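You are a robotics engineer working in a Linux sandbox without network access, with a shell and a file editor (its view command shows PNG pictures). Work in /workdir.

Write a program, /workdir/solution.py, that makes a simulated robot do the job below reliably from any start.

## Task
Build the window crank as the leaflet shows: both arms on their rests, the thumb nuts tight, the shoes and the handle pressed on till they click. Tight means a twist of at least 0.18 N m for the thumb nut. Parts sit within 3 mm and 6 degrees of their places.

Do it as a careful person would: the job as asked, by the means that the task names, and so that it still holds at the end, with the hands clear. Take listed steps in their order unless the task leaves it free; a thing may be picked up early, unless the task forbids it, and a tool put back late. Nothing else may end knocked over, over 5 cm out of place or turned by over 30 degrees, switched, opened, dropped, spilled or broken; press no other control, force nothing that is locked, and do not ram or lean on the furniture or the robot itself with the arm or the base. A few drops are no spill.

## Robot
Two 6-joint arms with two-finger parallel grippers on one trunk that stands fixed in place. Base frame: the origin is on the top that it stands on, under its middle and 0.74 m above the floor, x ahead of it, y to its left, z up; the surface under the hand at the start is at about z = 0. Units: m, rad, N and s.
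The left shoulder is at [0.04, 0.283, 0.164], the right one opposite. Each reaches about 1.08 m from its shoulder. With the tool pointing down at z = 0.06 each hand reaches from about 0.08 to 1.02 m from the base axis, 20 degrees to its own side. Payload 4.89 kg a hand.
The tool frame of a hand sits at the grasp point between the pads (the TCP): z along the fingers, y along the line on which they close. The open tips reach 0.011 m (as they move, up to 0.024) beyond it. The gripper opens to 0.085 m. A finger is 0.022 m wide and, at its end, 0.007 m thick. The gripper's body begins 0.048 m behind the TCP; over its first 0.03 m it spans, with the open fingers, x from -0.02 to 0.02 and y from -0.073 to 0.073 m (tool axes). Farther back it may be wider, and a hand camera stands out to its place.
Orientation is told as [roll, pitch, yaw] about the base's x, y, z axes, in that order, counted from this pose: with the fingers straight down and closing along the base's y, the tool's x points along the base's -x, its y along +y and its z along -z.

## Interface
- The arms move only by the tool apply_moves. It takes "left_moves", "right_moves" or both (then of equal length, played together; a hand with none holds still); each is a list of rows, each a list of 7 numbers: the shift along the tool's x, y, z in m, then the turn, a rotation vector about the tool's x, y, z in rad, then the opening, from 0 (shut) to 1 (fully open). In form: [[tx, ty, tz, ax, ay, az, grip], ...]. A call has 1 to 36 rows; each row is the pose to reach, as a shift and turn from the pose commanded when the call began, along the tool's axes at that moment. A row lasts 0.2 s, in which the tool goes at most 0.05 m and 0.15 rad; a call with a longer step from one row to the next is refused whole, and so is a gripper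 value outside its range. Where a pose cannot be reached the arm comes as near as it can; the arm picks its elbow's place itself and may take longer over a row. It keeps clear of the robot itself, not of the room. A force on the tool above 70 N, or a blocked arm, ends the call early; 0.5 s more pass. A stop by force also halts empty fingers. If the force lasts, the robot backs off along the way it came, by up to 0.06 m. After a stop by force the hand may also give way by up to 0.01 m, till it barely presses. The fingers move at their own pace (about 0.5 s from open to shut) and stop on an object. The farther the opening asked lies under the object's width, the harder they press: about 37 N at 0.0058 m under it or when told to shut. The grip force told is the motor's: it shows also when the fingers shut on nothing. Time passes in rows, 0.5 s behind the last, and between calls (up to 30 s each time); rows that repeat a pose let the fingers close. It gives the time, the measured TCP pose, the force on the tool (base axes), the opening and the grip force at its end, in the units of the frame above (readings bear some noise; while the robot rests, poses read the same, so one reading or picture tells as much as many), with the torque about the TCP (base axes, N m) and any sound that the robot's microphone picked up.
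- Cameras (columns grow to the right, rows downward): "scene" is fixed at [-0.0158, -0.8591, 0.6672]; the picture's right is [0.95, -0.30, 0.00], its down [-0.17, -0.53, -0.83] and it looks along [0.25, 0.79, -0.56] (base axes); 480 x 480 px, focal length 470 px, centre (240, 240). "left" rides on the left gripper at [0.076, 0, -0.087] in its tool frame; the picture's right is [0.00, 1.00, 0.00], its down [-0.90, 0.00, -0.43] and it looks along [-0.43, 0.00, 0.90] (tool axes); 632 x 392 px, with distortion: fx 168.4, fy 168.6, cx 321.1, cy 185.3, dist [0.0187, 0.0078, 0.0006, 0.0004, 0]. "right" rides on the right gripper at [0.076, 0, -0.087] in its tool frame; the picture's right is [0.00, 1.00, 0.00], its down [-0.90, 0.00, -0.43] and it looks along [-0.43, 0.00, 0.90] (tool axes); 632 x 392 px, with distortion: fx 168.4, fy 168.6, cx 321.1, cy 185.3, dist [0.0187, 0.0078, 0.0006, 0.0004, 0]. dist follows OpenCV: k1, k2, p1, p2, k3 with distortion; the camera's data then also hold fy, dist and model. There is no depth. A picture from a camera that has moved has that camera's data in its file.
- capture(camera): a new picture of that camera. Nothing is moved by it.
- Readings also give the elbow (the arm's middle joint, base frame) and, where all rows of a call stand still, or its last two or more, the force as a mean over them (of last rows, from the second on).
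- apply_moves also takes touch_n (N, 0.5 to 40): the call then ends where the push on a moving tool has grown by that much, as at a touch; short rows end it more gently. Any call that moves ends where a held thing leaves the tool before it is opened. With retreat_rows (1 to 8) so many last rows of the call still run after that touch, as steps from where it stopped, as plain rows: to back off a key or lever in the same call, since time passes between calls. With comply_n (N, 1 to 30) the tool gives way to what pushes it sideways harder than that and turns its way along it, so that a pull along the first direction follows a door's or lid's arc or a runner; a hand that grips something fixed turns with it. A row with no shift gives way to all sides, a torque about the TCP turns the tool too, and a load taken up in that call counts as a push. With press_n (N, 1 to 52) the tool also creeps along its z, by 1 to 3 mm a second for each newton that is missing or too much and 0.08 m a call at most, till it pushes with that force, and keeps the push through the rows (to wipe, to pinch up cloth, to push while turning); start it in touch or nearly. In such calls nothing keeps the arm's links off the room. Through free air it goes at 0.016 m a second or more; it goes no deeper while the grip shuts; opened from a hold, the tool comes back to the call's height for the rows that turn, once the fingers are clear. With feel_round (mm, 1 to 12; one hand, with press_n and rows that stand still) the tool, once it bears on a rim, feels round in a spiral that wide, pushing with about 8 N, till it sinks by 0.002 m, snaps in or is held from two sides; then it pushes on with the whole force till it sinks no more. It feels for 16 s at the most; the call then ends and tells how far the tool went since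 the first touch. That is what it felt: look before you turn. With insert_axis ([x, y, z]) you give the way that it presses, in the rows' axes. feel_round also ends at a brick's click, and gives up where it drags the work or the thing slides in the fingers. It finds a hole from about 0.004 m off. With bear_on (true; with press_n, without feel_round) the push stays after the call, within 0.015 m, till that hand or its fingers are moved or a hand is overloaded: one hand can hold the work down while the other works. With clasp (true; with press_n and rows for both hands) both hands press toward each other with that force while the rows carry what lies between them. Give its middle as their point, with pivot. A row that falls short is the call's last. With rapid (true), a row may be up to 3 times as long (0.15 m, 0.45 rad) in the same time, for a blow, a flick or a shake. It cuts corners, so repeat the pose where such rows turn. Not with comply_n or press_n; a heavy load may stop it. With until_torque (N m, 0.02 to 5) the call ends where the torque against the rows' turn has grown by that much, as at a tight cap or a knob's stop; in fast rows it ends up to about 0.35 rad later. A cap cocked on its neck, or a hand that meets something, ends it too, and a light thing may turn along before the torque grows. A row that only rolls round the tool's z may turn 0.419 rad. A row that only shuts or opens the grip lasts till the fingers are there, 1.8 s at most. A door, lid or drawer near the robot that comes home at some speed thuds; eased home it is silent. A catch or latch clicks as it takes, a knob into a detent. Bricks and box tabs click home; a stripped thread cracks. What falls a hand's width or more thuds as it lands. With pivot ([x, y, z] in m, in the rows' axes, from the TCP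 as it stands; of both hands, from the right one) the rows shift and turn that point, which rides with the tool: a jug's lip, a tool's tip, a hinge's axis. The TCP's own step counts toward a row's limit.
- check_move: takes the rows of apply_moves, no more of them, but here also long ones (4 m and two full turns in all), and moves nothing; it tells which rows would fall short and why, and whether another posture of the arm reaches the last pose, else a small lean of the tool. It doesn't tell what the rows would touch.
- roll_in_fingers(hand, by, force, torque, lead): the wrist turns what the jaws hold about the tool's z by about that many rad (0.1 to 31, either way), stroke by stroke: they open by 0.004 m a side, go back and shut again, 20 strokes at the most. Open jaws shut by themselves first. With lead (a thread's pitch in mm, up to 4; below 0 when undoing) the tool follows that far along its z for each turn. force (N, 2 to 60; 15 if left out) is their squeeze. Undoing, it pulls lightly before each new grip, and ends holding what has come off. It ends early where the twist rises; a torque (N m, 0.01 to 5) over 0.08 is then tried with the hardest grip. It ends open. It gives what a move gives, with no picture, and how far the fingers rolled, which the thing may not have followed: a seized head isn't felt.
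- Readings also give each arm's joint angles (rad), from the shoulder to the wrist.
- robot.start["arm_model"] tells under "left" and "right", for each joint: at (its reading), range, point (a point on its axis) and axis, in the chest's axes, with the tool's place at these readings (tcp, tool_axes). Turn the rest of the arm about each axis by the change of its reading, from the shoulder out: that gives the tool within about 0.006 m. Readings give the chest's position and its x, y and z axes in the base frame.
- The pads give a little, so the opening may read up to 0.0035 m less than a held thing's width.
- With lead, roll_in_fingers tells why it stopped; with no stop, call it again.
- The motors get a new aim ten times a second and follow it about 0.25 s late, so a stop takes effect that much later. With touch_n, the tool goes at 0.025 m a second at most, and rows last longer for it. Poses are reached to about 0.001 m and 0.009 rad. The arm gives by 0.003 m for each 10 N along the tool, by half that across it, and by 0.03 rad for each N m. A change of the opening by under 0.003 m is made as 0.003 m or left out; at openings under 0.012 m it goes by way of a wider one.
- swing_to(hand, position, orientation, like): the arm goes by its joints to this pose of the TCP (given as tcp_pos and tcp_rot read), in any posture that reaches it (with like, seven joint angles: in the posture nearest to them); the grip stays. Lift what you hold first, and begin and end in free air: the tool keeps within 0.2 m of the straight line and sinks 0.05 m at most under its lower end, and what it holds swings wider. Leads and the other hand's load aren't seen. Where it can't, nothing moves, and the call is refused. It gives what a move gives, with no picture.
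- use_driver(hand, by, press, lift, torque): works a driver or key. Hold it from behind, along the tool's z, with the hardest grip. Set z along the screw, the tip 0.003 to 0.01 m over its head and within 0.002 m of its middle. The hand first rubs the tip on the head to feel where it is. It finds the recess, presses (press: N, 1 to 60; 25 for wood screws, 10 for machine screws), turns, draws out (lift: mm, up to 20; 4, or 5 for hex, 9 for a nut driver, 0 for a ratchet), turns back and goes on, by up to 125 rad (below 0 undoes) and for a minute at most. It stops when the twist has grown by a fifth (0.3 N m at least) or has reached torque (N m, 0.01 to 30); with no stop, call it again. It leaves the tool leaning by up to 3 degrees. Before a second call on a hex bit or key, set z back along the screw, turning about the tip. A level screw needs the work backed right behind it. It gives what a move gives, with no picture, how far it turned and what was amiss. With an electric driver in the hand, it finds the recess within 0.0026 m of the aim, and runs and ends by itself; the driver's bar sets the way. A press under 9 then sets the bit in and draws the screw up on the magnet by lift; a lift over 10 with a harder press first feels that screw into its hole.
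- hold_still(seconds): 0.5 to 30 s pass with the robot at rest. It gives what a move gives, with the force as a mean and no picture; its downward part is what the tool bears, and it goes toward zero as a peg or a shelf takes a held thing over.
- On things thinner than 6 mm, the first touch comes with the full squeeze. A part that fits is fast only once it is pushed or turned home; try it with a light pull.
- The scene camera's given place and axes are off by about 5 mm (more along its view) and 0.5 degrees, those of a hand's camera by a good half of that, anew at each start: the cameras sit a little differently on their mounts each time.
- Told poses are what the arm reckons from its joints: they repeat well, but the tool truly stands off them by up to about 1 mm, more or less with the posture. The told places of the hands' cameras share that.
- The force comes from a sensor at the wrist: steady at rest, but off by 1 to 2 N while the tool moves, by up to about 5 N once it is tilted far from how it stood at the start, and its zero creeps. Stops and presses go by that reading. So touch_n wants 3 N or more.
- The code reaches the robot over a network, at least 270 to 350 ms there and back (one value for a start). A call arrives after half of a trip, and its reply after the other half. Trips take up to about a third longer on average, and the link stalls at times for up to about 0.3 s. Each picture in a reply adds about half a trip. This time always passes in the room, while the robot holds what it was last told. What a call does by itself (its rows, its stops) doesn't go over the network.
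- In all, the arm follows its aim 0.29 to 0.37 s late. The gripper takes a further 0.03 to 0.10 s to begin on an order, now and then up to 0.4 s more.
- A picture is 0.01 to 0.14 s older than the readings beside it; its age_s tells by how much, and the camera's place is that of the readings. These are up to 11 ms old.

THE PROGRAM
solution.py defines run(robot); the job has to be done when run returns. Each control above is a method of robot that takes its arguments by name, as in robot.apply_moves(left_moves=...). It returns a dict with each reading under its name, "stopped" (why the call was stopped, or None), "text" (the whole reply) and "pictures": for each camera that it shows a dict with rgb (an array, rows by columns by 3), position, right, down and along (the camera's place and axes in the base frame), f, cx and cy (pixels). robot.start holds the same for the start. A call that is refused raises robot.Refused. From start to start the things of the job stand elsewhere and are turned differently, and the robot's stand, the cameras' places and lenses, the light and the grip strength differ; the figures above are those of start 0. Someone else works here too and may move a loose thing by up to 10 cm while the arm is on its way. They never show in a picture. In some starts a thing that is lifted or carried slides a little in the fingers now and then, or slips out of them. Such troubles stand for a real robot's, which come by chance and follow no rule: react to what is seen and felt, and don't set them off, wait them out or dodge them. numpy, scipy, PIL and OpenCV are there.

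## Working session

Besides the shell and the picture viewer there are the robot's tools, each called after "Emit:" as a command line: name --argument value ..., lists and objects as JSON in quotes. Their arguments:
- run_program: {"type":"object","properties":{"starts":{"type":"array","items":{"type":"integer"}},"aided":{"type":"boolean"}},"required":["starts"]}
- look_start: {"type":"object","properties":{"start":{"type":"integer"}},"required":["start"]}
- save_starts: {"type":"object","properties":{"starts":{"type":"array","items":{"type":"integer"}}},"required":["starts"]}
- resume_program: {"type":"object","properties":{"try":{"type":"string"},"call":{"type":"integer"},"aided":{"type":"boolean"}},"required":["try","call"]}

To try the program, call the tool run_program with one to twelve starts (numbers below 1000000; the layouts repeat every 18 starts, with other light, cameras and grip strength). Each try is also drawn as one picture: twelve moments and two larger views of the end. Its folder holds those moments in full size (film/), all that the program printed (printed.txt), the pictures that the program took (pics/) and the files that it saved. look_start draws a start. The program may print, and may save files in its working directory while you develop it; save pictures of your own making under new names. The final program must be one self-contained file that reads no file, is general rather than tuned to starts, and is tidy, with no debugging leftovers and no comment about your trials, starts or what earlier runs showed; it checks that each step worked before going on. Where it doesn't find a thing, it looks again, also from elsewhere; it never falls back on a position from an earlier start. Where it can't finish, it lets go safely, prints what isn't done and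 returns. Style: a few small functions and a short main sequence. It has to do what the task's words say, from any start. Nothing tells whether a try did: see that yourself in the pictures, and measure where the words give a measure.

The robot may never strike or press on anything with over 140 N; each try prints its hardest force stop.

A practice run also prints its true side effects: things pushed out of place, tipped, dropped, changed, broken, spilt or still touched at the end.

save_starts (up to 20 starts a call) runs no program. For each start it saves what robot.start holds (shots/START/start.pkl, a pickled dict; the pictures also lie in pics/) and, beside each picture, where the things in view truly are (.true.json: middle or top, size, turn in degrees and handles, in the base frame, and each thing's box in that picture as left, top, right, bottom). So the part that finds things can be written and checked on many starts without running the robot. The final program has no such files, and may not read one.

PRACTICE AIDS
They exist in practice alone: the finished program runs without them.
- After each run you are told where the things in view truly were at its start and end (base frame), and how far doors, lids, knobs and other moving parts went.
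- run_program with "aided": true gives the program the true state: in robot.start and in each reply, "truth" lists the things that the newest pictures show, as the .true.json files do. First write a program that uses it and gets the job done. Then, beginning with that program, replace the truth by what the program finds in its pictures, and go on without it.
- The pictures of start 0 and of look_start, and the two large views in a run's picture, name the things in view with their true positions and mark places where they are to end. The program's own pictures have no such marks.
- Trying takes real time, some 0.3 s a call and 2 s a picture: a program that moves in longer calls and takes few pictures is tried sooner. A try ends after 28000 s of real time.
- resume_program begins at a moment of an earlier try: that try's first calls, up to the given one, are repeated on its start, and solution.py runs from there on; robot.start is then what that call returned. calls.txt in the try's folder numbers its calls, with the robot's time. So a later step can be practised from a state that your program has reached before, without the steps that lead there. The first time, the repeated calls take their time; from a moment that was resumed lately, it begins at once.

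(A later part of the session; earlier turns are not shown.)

```bash
cd /workdir; wc -l src/*.py; cat src/10_*.py src/20_*.py src/30_*.py
```

```text
   81 src/10_geometry.py
  114 src/20_shape.py
  104 src/30_parts.py
  175 src/40_view.py
  113 src/45_find.py
   90 src/50_arm.py
  160 src/60_hand.py
  209 src/70_cell.py
  218 src/75_scout.py
  233 src/80_handling.py
  327 src/90_job.py
 1824 total
import collections
import contextlib
import functools
import itertools
import re

import cv2
import numpy as np
from scipy.spatial.transform import Rotation

MM = 0.001
DEG = np.pi / 180
X, Y, Z = np.eye(3)


# ---------------------------------------------------------------- frames (4 x 4 matrices)

def unit(v):
    return np.asarray(v, float) / np.linalg.norm(v)


def shift(x, y=None, z=None):
    T = np.eye(4)
    T[:3, 3] = x if y is None else (x, y, z)
    return T


def turn(vector):
    T = np.eye(4)
    T[:3, :3] = cv2.Rodrigues(np.asarray(vector, float))[0]
    return T


def frame(origin, z, x):
    """The frame with this z axis whose x axis comes nearest to the given one."""
    z = unit(z)
    y = unit(np.cross(z, x))
    T = shift(origin)
    T[:3, :3] = np.array([np.cross(y, z), y, z]).T
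    return T


def inv(T):
    return np.linalg.inv(T)


def carry(T, points):
    return np.asarray(points, float) @ T[:3, :3].T + T[:3, 3]


def rotvec(T):
    return Rotation.from_matrix(T[:3, :3]).as_rotvec()


def heading(angle):
    return np.array([np.cos(angle), np.sin(angle), 0.0])


def angle_between(a, b):
    return np.arccos(np.clip(unit(a) @ unit(b), -1, 1))


def square_to(v):
    return unit(np.cross(v, np.eye(3)[np.argmin(np.abs(v))]))


def distance(A, B):
    return np.linalg.norm(A[:3, 3] - B[:3, 3])


def nudged(T, step):
    """T shifted by step[:3] and turned about its origin by step[3:], both in the outer frame."""
    out = turn(step[3:]) @ T
    out[:3, 3] = T[:3, 3] + step[:3]
    return out


def difference(T, start):
    return np.r_[T[:3, 3] - start[:3, 3], rotvec(T @ inv(start))]


# ---------------------------------------------------------------- shapes

Solid = collections.namedtuple("Solid", "place half round material")


class Shape:
    """A thing as boxes and rods, with points along the edges that a picture shows. Given in mm."""

    def __init__(self, material=None, spacing=1.5):
        self.material, self.spacing = material, spacing
        self.solids, self.rods = [], []
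        self.points, self.tangents = np.zeros((2, 0, 3))

    def made_of(self, material):
        self.material = material
        return self

    def _along(self, length):
        n = max(2, round(length / self.spacing))
        return (np.arange(n)[:, None] + 0.5) / n

    def _add(self, points, tangents):
        self.points = np.r_[self.points, points * MM]
        self.tangents = np.r_[self.tangents, np.broadcast_to(tangents, points.shape)]
        return self

    def line(self, *corners):
        corners = np.array(corners, float)
        for a, b in zip(corners, corners[1:]):
            self._add(a + self._along(np.linalg.norm(b - a)) * (b - a), unit(b - a))
        return self

    def outline(self, x, y, z):
        return self.line((x, y, z), (x, -y, z), (-x, -y, z), (-x, y, z), (x, y, z))

    def ring(self, centre, axis, radius, start=0, sweep=360):
        u = square_to(axis) if sweep == 360 else X
        v = np.cross(axis, u)
        a = (start + sweep * self._along(sweep * DEG * radius)) * DEG
        return self._add(centre + radius * (np.cos(a) * u + np.sin(a) * v), np.cos(a) * v - np.sin(a) * u)

    def box(self, xs, ys, zs, edges=False, place=np.eye(4)):
        low, high = np.sort(np.array([xs, ys, zs], float)).T
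        self.solids.append(Solid(place @ shift((low + high) / 2 * MM), (high - low) / 2 * MM, False, self.material))
        for a, b in itertools.combinations(itertools.product(xs, ys, zs), 2):
            if edges and np.count_nonzero(np.subtract(a, b)) == 1:
                self.line(a, b)
        return self

    def rod(self, a, b, radius, rims=(True, True), sides=True):
        a, b = np.array(a, float), np.array(b, float)
        axis, length = unit(b - a), np.linalg.norm(b - a)
        self.solids.append(Solid(frame((a + b) / 2 * MM, axis, square_to(axis)),
                                 np.array([radius, radius, length / 2]) * MM, True, self.material))
        if sides:
            self.rods.append(((a + self._along(length) * (b - a)) * MM, axis, radius * MM))
        for end in itertools.compress((a, b), rims):
            self.ring(end, axis, radius)
        return self

    def stacked(self):
        places, halves, rounds, _ = map(np.array, zip(*self.solids))
        return inv(places), halves[:, None], rounds[:, None]

    def skin(self):
        """Points on the corners and rims of all solids."""
        corners = np.array(list(itertools.product((-1, 0, 1), (-1, 0, 1), (-1, 1))))
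        rims = corners / np.maximum(np.linalg.norm(corners[:, :2], axis=1, keepdims=True) * [1, 1, 0], 1)
        return np.concatenate([carry(s.place, (rims if s.round else corners) * s.half) for s in self.solids])

    def size(self):
        return np.linalg.norm(self.skin, axis=1).max()

    def local(self, T, points):
        """The points in the frame of each solid."""
        back = self.stacked[0] @ inv(T)
        return points @ back[:, :3, :3].transpose(0, 2, 1) + back[:, None, :3, 3]

    def edges(self, T, eye):
        """Points and tangents of all edges at pose T, with the rods' outlines as seen from eye."""
        eye = carry(inv(T), eye)
        points, tangents = [self.points], [self.tangents]
        for spine, axis, radius in self.rods:
            out = eye - spine[0] - (eye - spine[0]) @ axis * axis
            c = min(radius / np.linalg.norm(out), 1.0)
            sideways = np.sqrt(1 - c * c) * np.cross(axis, unit(out))
            points += [spine + radius * (c * unit(out) + side * sideways) for side in (-1, 1)]
            tangents += [np.broadcast_to(axis, spine.shape)] * 2
        return carry(T, np.concatenate(points)), np.concatenate(tangents) @ T[:3, :3].T

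    def hides(self, T, points, eye, margin=-0.15 * MM):
        """For each solid at pose T, which of the points it hides from eye."""
        _, halves, rounds = self.stacked
        halves = halves + margin
        start = self.local(T, points)
        way = self.local(T, eye[None]) - start + 1e-12
        a, b = (-halves - start) / way, (halves - start) / way
        enter, leave = np.maximum(np.minimum(a, b).max(2), 0), np.minimum(np.maximum(a, b).min(2), 1)
        start, way = start[..., :2], way[..., :2]
        nearest = np.clip(-(start * way).sum(2) / (way * way).sum(2), enter, leave)
        off_axis = np.linalg.norm(start + nearest[..., None] * way, axis=2)
        return (enter < leave) & (~rounds | (off_axis < halves[..., 0]))

    def clearance(self, T, points):
        """The distance of each point from the shape at pose T."""
        _, halves, rounds = self.stacked
        x, y, z = np.abs(self.local(T, points)).transpose(2, 0, 1)
        offsets = np.stack([np.where(rounds, np.hypot(x, y), x), np.where(rounds, 0, y), z], -1)
        return np.linalg.norm(np.maximum(offsets - halves, 0), axis=2).min(0)


# ---------------------------------------------------------------- the things of the job

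def base_shape():
    """x runs along the base, and the crank side is at -y."""
    s = Shape("wood", 3).box((-180, 180), (-45, 45), (0, 62))
    s.made_of("grey").box((-172.4, 172.4), (-30.6, 30.6), (62, 65)).outline(172.4, 30.6, 65)
    for k, j in itertools.product((-1, 1), repeat=2):
        s.box((k * 5.75, k * 49.9), (j * 25.9, j * 30.1), (65, 90.1), edges=True).ring((k * 100, j * 20, 67.7), Z, 3)
    for k in (-1, 1):
        s.box((-5.75, 5.75), (k * 25.9, k * 30.1), (65, 75), edges=True)
        s.rod((k * 31.5, 0, 65), (k * 31.5, 0, 111.7), 3.85, (True, False)).ring((k * 31.5, 0, 112.7), Z, 2.9)
        s.box((k * 146.5, k * 167.4), (-10.3, 11), (65, 77.3), edges=True)
        s.box((k * 146.5, k * 167.4), (-12.6, -10.3), (65, 83.2), edges=True)
    return s


def arm_shape():
    s = Shape("grey", 2).rod((0, 0, 0), (0, 0, 4), 22, (False, False), False).ring((0, 0, 4), Z, 4.1)
    s.ring((0, 0, 4), Z, 22.2, 35, 45).ring((0, 0, 4), Z, 22.2, -80, 45).ring((126.9, 0, 4), Z, 8.2, -90, 180)
    for k in (-1, 1):
        s.line((20, k * 11.8, 4), (35.3, k * 8.2, 4), (126.9, k * 8.2, 4))
    s.box((20, 133), (-8, 8), (0, 4))
    return s.rod((125, 0, 4), (125, 0, 14), 3.5, (False, False), False)


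def worm_shape():
    s = Shape("brass").rod((0, -24.7, 0), (0, 24.7, 0), 7.8).made_of("grey")
    return s.rod((0, 24.7, 0), (0, 35.6, 0), 5, (False, True)).rod((0, -24.7, 0), (0, -66, 0), 4.6, (False, True))


def handle_shape():
    """The socket's mouth is at the origin and faces +y; the arm runs along x."""
    s = Shape("grey").rod((0, 0, 0), (0, -22, 0), 9.35).ring((0, 0, 0), Y, 5.5)
    s.box((9.35, 57.5), (-21.3, -15.2), (-4.6, 4.6), edges=True)
    return s.rod((53, -25, 0), (53, -43, 0), 9.45, (False, False)).rod((53, -43, 0), (53, -46.2, 0), 6.8, (False, True), False)


def cover_shape():
    s = Shape("grey", 2).box((-56.1, 56.1), (-29.1, 29.1), (10, 18), edges=True)
    for k in (-1, 1):
        s.rod((k * 31.5, 0, 0), (k * 31.5, 0, 10), 9, (False, False), False).ring((k * 31.5, 0, 18), Z, 4.5)
    return s


def board_shape(*blocks):
    s = Shape("wood", 4).box((-90, 90), (-145, 145), (0, 9)).outline(90, 145, 9)
    for xs, y, top in blocks:
        s.box(xs, (y - 4, y + 4), (9, top))
    return s


def leaflet_shape():
    """Its foot lies along x, and it leans back towards +y."""
    s = Shape("grey", 6).box((-210, 210), (0, 172), (0, 297), place=turn(-27 * DEG * X))
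    return s.line((-210, 67, 132), (-210, 0, 0), (210, 0, 0), (210, 67, 132))


def bored(shape, radius, *heights):
    for z in heights:
        shape.ring((0, 0, z), Z, radius)
    return shape


SHAPES = {
    "base": base_shape(),
    "leaflet": leaflet_shape(),
    "foot": Shape().rod((0, 0, 0), (0, 0, 30), 76),
    "board": board_shape(),
    "gear board": board_shape(*[((-79, 79), y, 21) for y in (-15, 83, 121)]),
    "worm board": board_shape(*[((-62, -38), y, 26) for y in (61, 119)]),
    "worm": worm_shape(),
    "arm": arm_shape(),
    "cover": cover_shape(),
    "handle": handle_shape(),
    "bushing": bored(Shape("white", 1).rod((0, 0, -6), (0, 0, 6), 10.75), 4.55, -6, 6),
    "shoe": bored(Shape("black", 1).rod((0, 0, -7), (0, 0, 5.5), 8.8, (True, False)).rod((0, 0, 5.5), (0, 0, 6.5), 8.1, (False, True), False),
                  4.6, -7),
    "nut": bored(Shape("brass", 1).rod((0, 0, -5.2), (0, 0, 5.2), 12.8).rod((0, 0, -11.4), (0, 0, -5.2), 6.6, (True, False)),
                 4.15, -11.4, 5.5),
}
STOCK = {"cover": 1, "arm": 2, "worm": 1, "handle": 1, "nut": 2, "bushing": 2, "shoe": 2}
ROUND = ("bushing", "shoe", "nut")


class Thing:
    """Something on the bench. A part that has been built in has a seat: its pose in the base's frame."""

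    def __init__(self, kind, pose):
        self.kind, self.pose, self.seat = kind, pose, None
        self.shape = SHAPES[kind]
        self.width = 0.0  # between the pads, while it is held
        self.clicked = False

    @property
    def middle(self):
        return carry(self.pose, middle_of(self.kind))


@functools.cache
def middle_of(kind):
    skin = SHAPES[kind].skin
    return np.zeros(3) if kind in ROUND else (skin.min(0) + skin.max(0)) / 2
```

```bash
cd /workdir; cat src/40_*.py src/45_*.py
```

```text
# ---------------------------------------------------------------- pictures

MOUNT = frame([0.0762, 0, -0.0865], [-0.4305, 0, 0.9026], Y)
TONES = np.array([[0.33, 0.34, 0.33], [1, -1, 0], [0.5, 0.5, -1]], np.float32)
MATERIALS = ("table", "wood", "brass", "grey", "white", "black")


def hues(rgb):
    """Brightness, redness and blueness, as logarithms."""
    r, g, b = np.log(cv2.GaussianBlur(rgb.astype(np.float32), (0, 0), 0.7) + 4).transpose(2, 0, 1)
    return g, r - g, b - g


def table_hue(rgb):
    """The greenest common hue of a picture; all other hues are taken against it."""
    _, red, blue = hues(rgb)
    steps = np.arange(-0.5, 0.3, 0.01)
    counts = cv2.GaussianBlur(np.histogram2d(red.ravel(), blue.ravel(), [steps, steps])[0], (0, 0), 1)
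    best = np.argmax(counts * np.exp(-20 * np.maximum(steps[:-1, None], -0.22)))
    return steps[list(np.unravel_index(best, counts.shape))] + 0.005


def paint(rgb, table):
    """For each material, how much each pixel looks like it."""
    light, red, blue = hues(rgb)
    red, blue = red - np.float32(table[0]), blue - np.float32(table[1])

    def near(r, b, r_range, b_range):
        return np.exp(-((red - r) / r_range) ** 4 - ((blue - b) / b_range) ** 4)

    table, wood, grey = near(0, 0, 0.045, 0.07), near(0.35, -0.27, 0.14, 0.2), near(0.115, 0.03, 0.065, 0.14)
    ground = table + wood + np.float32(1e-3)
    light = light - cv2.blur(light * ground, (41, 41)) / cv2.blur(ground, (41, 41))
    white = np.clip(0.5 + (light + 0.1) / 0.3, 0, 1)
    black = np.clip(0.5 - (light + 0.2) / 0.3, 0, 1) * near(0.11, 0.03, 0.09, 0.17)
    brass = np.clip(0.5 - (blue + 0.55) / 0.15, 0, 1)
    return dict(zip(MATERIALS, (table, wood, brass, grey, grey * white, black)))


def sample(image, pixels):
    return cv2.remap(image, np.atleast_3d(pixels).astype(np.float32), None, cv2.INTER_LINEAR)


class View:
    """A picture of a hand's camera, with the balls that fill the robot's arms at that moment."""

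    def __init__(self, picture, hand, balls):
        self.picture, self.hand, self.balls = picture, hand, balls
        self.tool = frame(picture["position"], picture["along"], picture["right"]) @ inv(MOUNT)
        self.blockers = [(gripper_shape(hand.opening), self.tool)]

    def among(self, things):
        """Names the things that may hide what is looked for next."""
        self.blockers[1:] = [(thing.shape, thing.pose) for thing in things if "board" not in thing.kind]
        return self

    def slopes(self):
        tones = cv2.GaussianBlur(cv2.transform(self.picture["rgb"].astype(np.float32), TONES), (0, 0), 0.8)
        return np.dstack([cv2.Sobel(tones, -1, *way, scale=1 / 8) for way in ((1, 0), (0, 1))])

    def faint(self):
        """The slope that an edge needs to stand out from the grain."""
        return 4 + 1.5 * np.median(np.abs(self.slopes[::3, ::3, 0]))

    def materials(self):
        return paint(self.picture["rgb"], self.hand.table_hue)

    @property
    def camera(self):
        return self.tool @ self.hand.mount

    @property
    def eye(self):
        return self.camera[:3, 3]

    def project(self, points):
        lens = self.picture
        x, y, z = np.moveaxis(carry(inv(self.camera), points), -1, 0)
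        x, y = np.array([x, y]) / np.maximum(z, 1e-3)
        k1, k2, p1, p2, k3 = lens["dist"]
        r2 = np.minimum(x * x + y * y, 9)
        gain = 1 + r2 * (k1 + r2 * (k2 + r2 * k3))
        return np.stack([lens["f"] * (x * gain + 2 * p1 * x * y + p2 * (r2 + 2 * x * x)) + lens["cx"] - 0.5,
                         lens["fy"] * (y * gain + 2 * p2 * x * y + p1 * (r2 + 2 * y * y)) + lens["cy"] - 0.5], -1)

    def hidden_by(self, shape, T, points, margin):
        eye = self.eye
        rays, offset = points - eye, T[:3, 3] - eye
        sideways = offset @ offset - (rays @ offset) ** 2 / (rays * rays).sum(1)
        hidden = sideways < (shape.size + margin) ** 2
        hidden[hidden] = shape.hides(T, points[hidden], eye, margin).any(0)
        return hidden

    def sees(self, points, border=3):
        """Which of the points are in the picture and not behind the robot or a blocker."""
        pixels = self.project(points)
        seen = ((pixels > border) & (pixels < np.array(self.picture["rgb"].shape[1::-1]) - 1 - border)).all(1)
        for shape, T in self.blockers:
            seen[seen] = ~self.hidden_by(shape, T, points[seen], 1.5 * MM)
        rays, spans = (points[seen] - self.eye).astype(np.float32), self.balls[:, :3] - self.eye
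        far = np.linalg.norm(rays, axis=1, keepdims=True)
        grazing = np.sqrt(np.maximum((spans * spans).sum(1) - self.balls[:, 3] ** 2, 0))
        seen[seen] = ~((rays / far @ spans.T.astype(np.float32) > grazing) & (far > grazing - 0.03)).any(1)
        return seen

    def edges(self, shape, T, reach):
        """Looks for the shape's edges within reach pixels of where they should be. For each point: its place,
        the pixels that it moves across its edge for a shift, the pixels that it is off, and the edge's clarity."""
        points, tangents = shape.edges(T, self.eye)
        keep = self.sees(points, reach + 2)
        keep[keep] = ~shape.hides(T, points[keep], self.eye).any(0)
        points, tangents = points[keep], tangents[keep]
        if not len(points):
            return points, points, np.zeros(0), np.zeros(0)
        pixels = self.project(points)
        rates = (self.project(points[:, None] + 1e-5 * np.eye(3)) - pixels[:, None]) / 1e-5
        normals = np.einsum("ni,nij->nj", tangents, rates) @ [[0, 1], [-1, 0]]
        normals /= np.linalg.norm(normals, axis=1, keepdims=True) + 1e-9
        offsets = np.arange(-reach - 0.5, reach + 0.6, 0.5)
        slopes = sample(self.slopes, pixels[:, None] + offsets[:, None] * normals[:, None])
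        across = slopes[..., :3] * normals[:, None, :1] + slopes[..., 3:] * normals[:, None, 1:]
        strength = np.linalg.norm(across, axis=2)
        before, here, after = strength[:, :-2], strength[:, 1:-1], strength[:, 2:]
        peaks = np.where((here >= before) & (here >= after), here * np.exp(-(offsets[1:-1] / reach) ** 2), 0)
        best = np.arange(len(points)), peaks.argmax(1)
        before, here, after = before[best], here[best], after[best]
        misses = offsets[best[1] + 1] + np.clip(0.25 * (before - after) / np.minimum(before - 2 * here + after, -1e-6), -0.25, 0.25)
        square = np.minimum(here ** 2 / ((slopes[best[0], best[1] + 1] ** 2).sum(1) + 1e-6) / 0.8, 1)
        clarity = (peaks[best] > 0) * square * here ** 2 / (here ** 2 + self.faint ** 2)
        return points, np.einsum("nij,nj->ni", rates, normals), misses, clarity


def fit(shape, start, views, leeway, reaches=(4, 2.5, 1.5, 1.5), axes=np.eye(3), calibrate=False):
    """The pose near start at which the shape's edges lie on those of the views. Leeway is how far it may be off
    along and about the axes, in mm and degrees. With calibrate the camera's mount is corrected as well."""
    T, hand = start, views[0].hand
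    scale = np.repeat([MM, DEG], 3)
    prior = np.zeros((12, 12))
    prior[:6, :6] = np.kron(np.eye(2), axes.T) / (np.array(leeway) * scale)[:, None]
    prior[6:, 6:] = np.diag(1 / (np.array([3, 3, 4, 0.4, 0.4, 0.4]) * scale))
    count = 12 if calibrate else 6
    for reach in reaches:
        rows, misses, weights = [], [], []
        for view in views:
            points, rates, miss, clarity = view.edges(shape, T, reach)
            R = view.camera[:3, :3]
            rows.append(np.c_[rates, np.cross(points - T[:3, 3], rates), -rates @ R, -np.cross(points - view.eye, rates) @ R])
            misses.append(miss)
            weights.append(clarity * min(1, 60 / max(len(miss), 1)) / 0.4 ** 2)
        rows, misses, weights = np.concatenate(rows)[:, :count], np.concatenate(misses), np.concatenate(weights)
        stiffness = (prior.T @ prior)[:count, :count]
        strain = np.r_[difference(T, start), difference(inv(MOUNT) @ hand.mount, np.eye(4))][:count]
        step = np.zeros(count)
        for _ in range(4):
            weighted = rows.T * (weights / (1 + ((misses - rows @ step) * 3 / reach) ** 2))
            step = np.linalg.solve(weighted @ rows + stiffness, weighted @ misses - stiffness @ strain)
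        T = nudged(T, step[:6])
        if calibrate:
            hand.mount = hand.mount @ nudged(np.eye(4), step[6:])
    return T


def support(shape, T, views):
    """For each edge point in sight, from 0 to 1, how well the views bear it out."""
    found = [view.edges(shape, T, 1.5) for view in views]
    return np.concatenate([clarity * np.exp(-(misses / 0.8) ** 2) for _, _, misses, clarity in found])


def evidence(shape, T, views):
    return (support(shape, T, views) - 0.35).sum()


# ---------------------------------------------------------------- finding things

PITCH = 2 * MM
GROUND = np.stack(np.meshgrid(np.arange(-0.04, 0.66, PITCH), np.arange(-1, 1, PITCH), 0, indexing="ij"), -1)[:, :, 0]
# The height of each kind's origin as it usually lies, and the height of the outline that it shows from above.
HEIGHTS = {"base": (0, 64), "leaflet": (0, 5), "board": (0, 9), "worm": (25, 25), "arm": (21, 25), "cover": (7, 25),
           "handle": (18, 18), "bushing": (12, 13), "shoe": (12, 12), "nut": (15, 15)}
# The heights on which each kind can lie level.
RESTS = collections.defaultdict(lambda: (0, 9), worm=(0, 9, 17.2), arm=(0, 9, 21))
# The ways in which each kind can lie there: either side up, and the handle also propped on its socket or its knob.
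LIES = collections.defaultdict(lambda: [np.eye(4), turn(np.pi * X)], worm=[np.eye(4)], arm=[np.eye(4)], cover=[np.eye(4)])
LIES["handle"] += [turn(17.5 * DEG * Y) @ turn(-90 * DEG * X), turn(-23.5 * DEG * Y) @ turn(90 * DEG * X)]
YAWS = {"base": range(0, 180, 3), "board": range(0, 180, 3), "leaflet": range(-111, -68, 3)}  # the leaflet faces the robot
LEAFLET_FOOT = Shape("grey").box((-210, 210), (0, 24), (0, 1)).made_of("any").box((-215, 215), (24, 50), (0, 1))


@functools.cache
def stencils(kind):
    """Filters, one per material, that answer to the kind's top view, for each way that it may lie;
    also their stride on the ground grid and their radius."""
    shape = LEAFLET_FOOT if kind == "leaflet" else SHAPES[kind]
    middle = (shape.skin.min(0) + shape.skin.max(0)) / 2 * [1, 1, 0]
    stride = 1 if kind in STOCK else 3
    radius = int(np.linalg.norm((shape.skin - middle)[:, :2], axis=1).max() / PITCH / stride) + 7
    steps = np.arange(-radius, radius + 1) * PITCH * stride
    points = np.stack(np.meshgrid(steps, steps, -1, indexing="ij"), -1).reshape(-1, 3)
    found = []
    for lie in np.array(LIES[kind][:4 if kind == "handle" else 1]) @ shift(-middle):
        labels, filters = np.full(len(points), "", object), {}
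        for solid, hidden in zip(shape.solids, shape.hides(lie, points, 1e3 * Z, 0)):
            labels[hidden] = solid.material
        for material in set(labels) - {"", "any"}:
            inside = (labels == material).reshape(len(steps), -1)
            gaps = cv2.distanceTransform((~inside).astype(np.uint8), cv2.DIST_L2, 5)
            around = (gaps > 1.5 / stride) & (gaps < 1.5 + 4 / stride) & (labels != "any").reshape(gaps.shape)
            filters[material] = (inside / inside.sum() - around / around.sum()).astype(np.float32)
        for yaw in YAWS.get(kind, [0] if kind in ROUND else range(0, 360, 6)):
            spin = cv2.getRotationMatrix2D((radius, radius), yaw, 1)
            found.append((turn(yaw * DEG * Z) @ lie, {m: cv2.warpAffine(f, spin, f.shape) / len(filters) for m, f in filters.items()}))
    return found, stride, steps[-1]


def window(centre, radius):
    return tuple(slice(max(0, int((c - radius - low) / PITCH)), max(1, int((c + radius - low) / PITCH)))
                 for c, low in zip(centre[:2], GROUND[0, 0]))


def top_view(view, points, known):
    """The materials that the view shows at a grid of points, and where it shows them rather than the known things."""
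    rays = points.reshape(-1, 3) - view.eye
    seen = view.among(()).sees(view.eye + rays)
    for thing in known:
        seen[seen] = ~view.hidden_by(thing.shape, thing.pose, view.eye - rays[seen] * view.eye[2] / rays[0, 2], 3 * MM)
    seen, pixels = seen.reshape(points.shape[:2]), view.project(points)
    return {name: np.where(seen, sample(image, pixels), np.float32(0.3)) for name, image in view.materials.items()}, seen


def sighting(kind, view, known, centre, radius, open_ground):
    """The pose within radius of centre at which the view looks most like the kind, after its score from 0 to 1."""
    origin, face = np.array(HEIGHTS[kind]) * MM
    lies, stride, rim = stencils(kind)
    points, allowed = (grid[window(centre, radius + rim)][::stride, ::stride] for grid in (GROUND, open_ground))
    points = points + face * Z
    if min(points.shape) == 0:
        return 0, None
    maps, _ = top_view(view, points, [thing for thing in known if "board" not in thing.kind])
    allowed = allowed & (np.linalg.norm((points - centre)[..., :2], axis=2) < radius)
    best = 0, None
    for lie, filters in lies:
        scores = allowed * sum(cv2.filter2D(maps[m] - 0.3, -1, f, borderType=cv2.BORDER_CONSTANT) for m, f in filters.items())
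        if scores.max() > best[0]:
            best = scores.max(), shift(points.reshape(-1, 3)[scores.argmax()] + (origin - face) * Z) @ lie
    return best


def meeting_point(views, points):
    """The point nearest to the rays from each view's eye through its point."""
    squares = [np.eye(3) - np.outer(*[unit(point - view.eye)] * 2) for view, point in zip(views, points)]
    return np.linalg.solve(sum(squares) + 1e-3 * np.eye(3), sum(S @ p for S, p in zip(squares, points)) + 1e-3 * points[0])


def refined(shape, poses, views, tilt):
    """The best of the poses after fitting, each free to tilt by about so many degrees."""
    for reaches, kept in (((5,), 30), ((3,), 8), ((3, 2, 1.5, 1.5), 1)):
        poses = [fit(shape, T, views, (4, 4, 4, tilt, tilt, 15), reaches) for T in poses]
        poses = sorted(poses, key=lambda T: -evidence(shape, T, views))[:kept]
    return poses[0]


def resting(kind, poses):
    """The poses, set down on each of the heights on which the kind can lie."""
    return [shift(0, 0, rest * MM - lowest(SHAPES[kind], T)) @ T for T in poses for rest in RESTS[kind]]


def measure(kind, views, sighted):
    """The full pose of a part from close views and the poses at which they sighted it. A part is taken to lie
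    level, on the table or on its board, unless the views speak clearly for a lean."""
    shape, middle = SHAPES[kind], middle_of(kind)
    centre = shift(meeting_point(views, [carry(T, middle) for T in sighted]))
    spins = [0] if kind in ROUND else [np.arctan2(T[1, 0], T[0, 0]) + a for T in sighted for a in (0, np.pi)]
    levels = [[centre @ turn(spin * Z) @ lie @ shift(-middle) for spin in spins] for lie in LIES[kind]]
    levels = resting(kind, [refined(shape, resting(kind, poses), views, 0.01) for poses in levels])
    level = max((fit(shape, T, views, (3, 3, 0.3, 0.01, 0.01, 5)) for T in levels), key=lambda T: evidence(shape, T, views))
    tilts = (25, 55, 90, 125, 155) if kind in ROUND else (10, 22)
    turns = [turn(tilt * DEG * heading(a)) for tilt in tilts for a in np.arange(0, 360, 30) * DEG]
    lies = [np.eye(4)] if kind in ROUND else [shift(-carry(T, middle)) @ T for T in (level, sighted[0])]
    leaning = refined(shape, resting(kind, [centre @ R @ lie for R in turns for lie in lies]), views, 15)
    gain = (evidence(shape, leaning, views) - evidence(shape, level, views)) / max(len(support(shape, level, views)), 1)
    return leaning if gain > 0.09 and (kind not in ROUND or abs(leaning[2, 2]) < np.cos(7 * DEG)) else level


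def lowest(shape, T):
    return carry(T, shape.skin)[:, 2].min()
```

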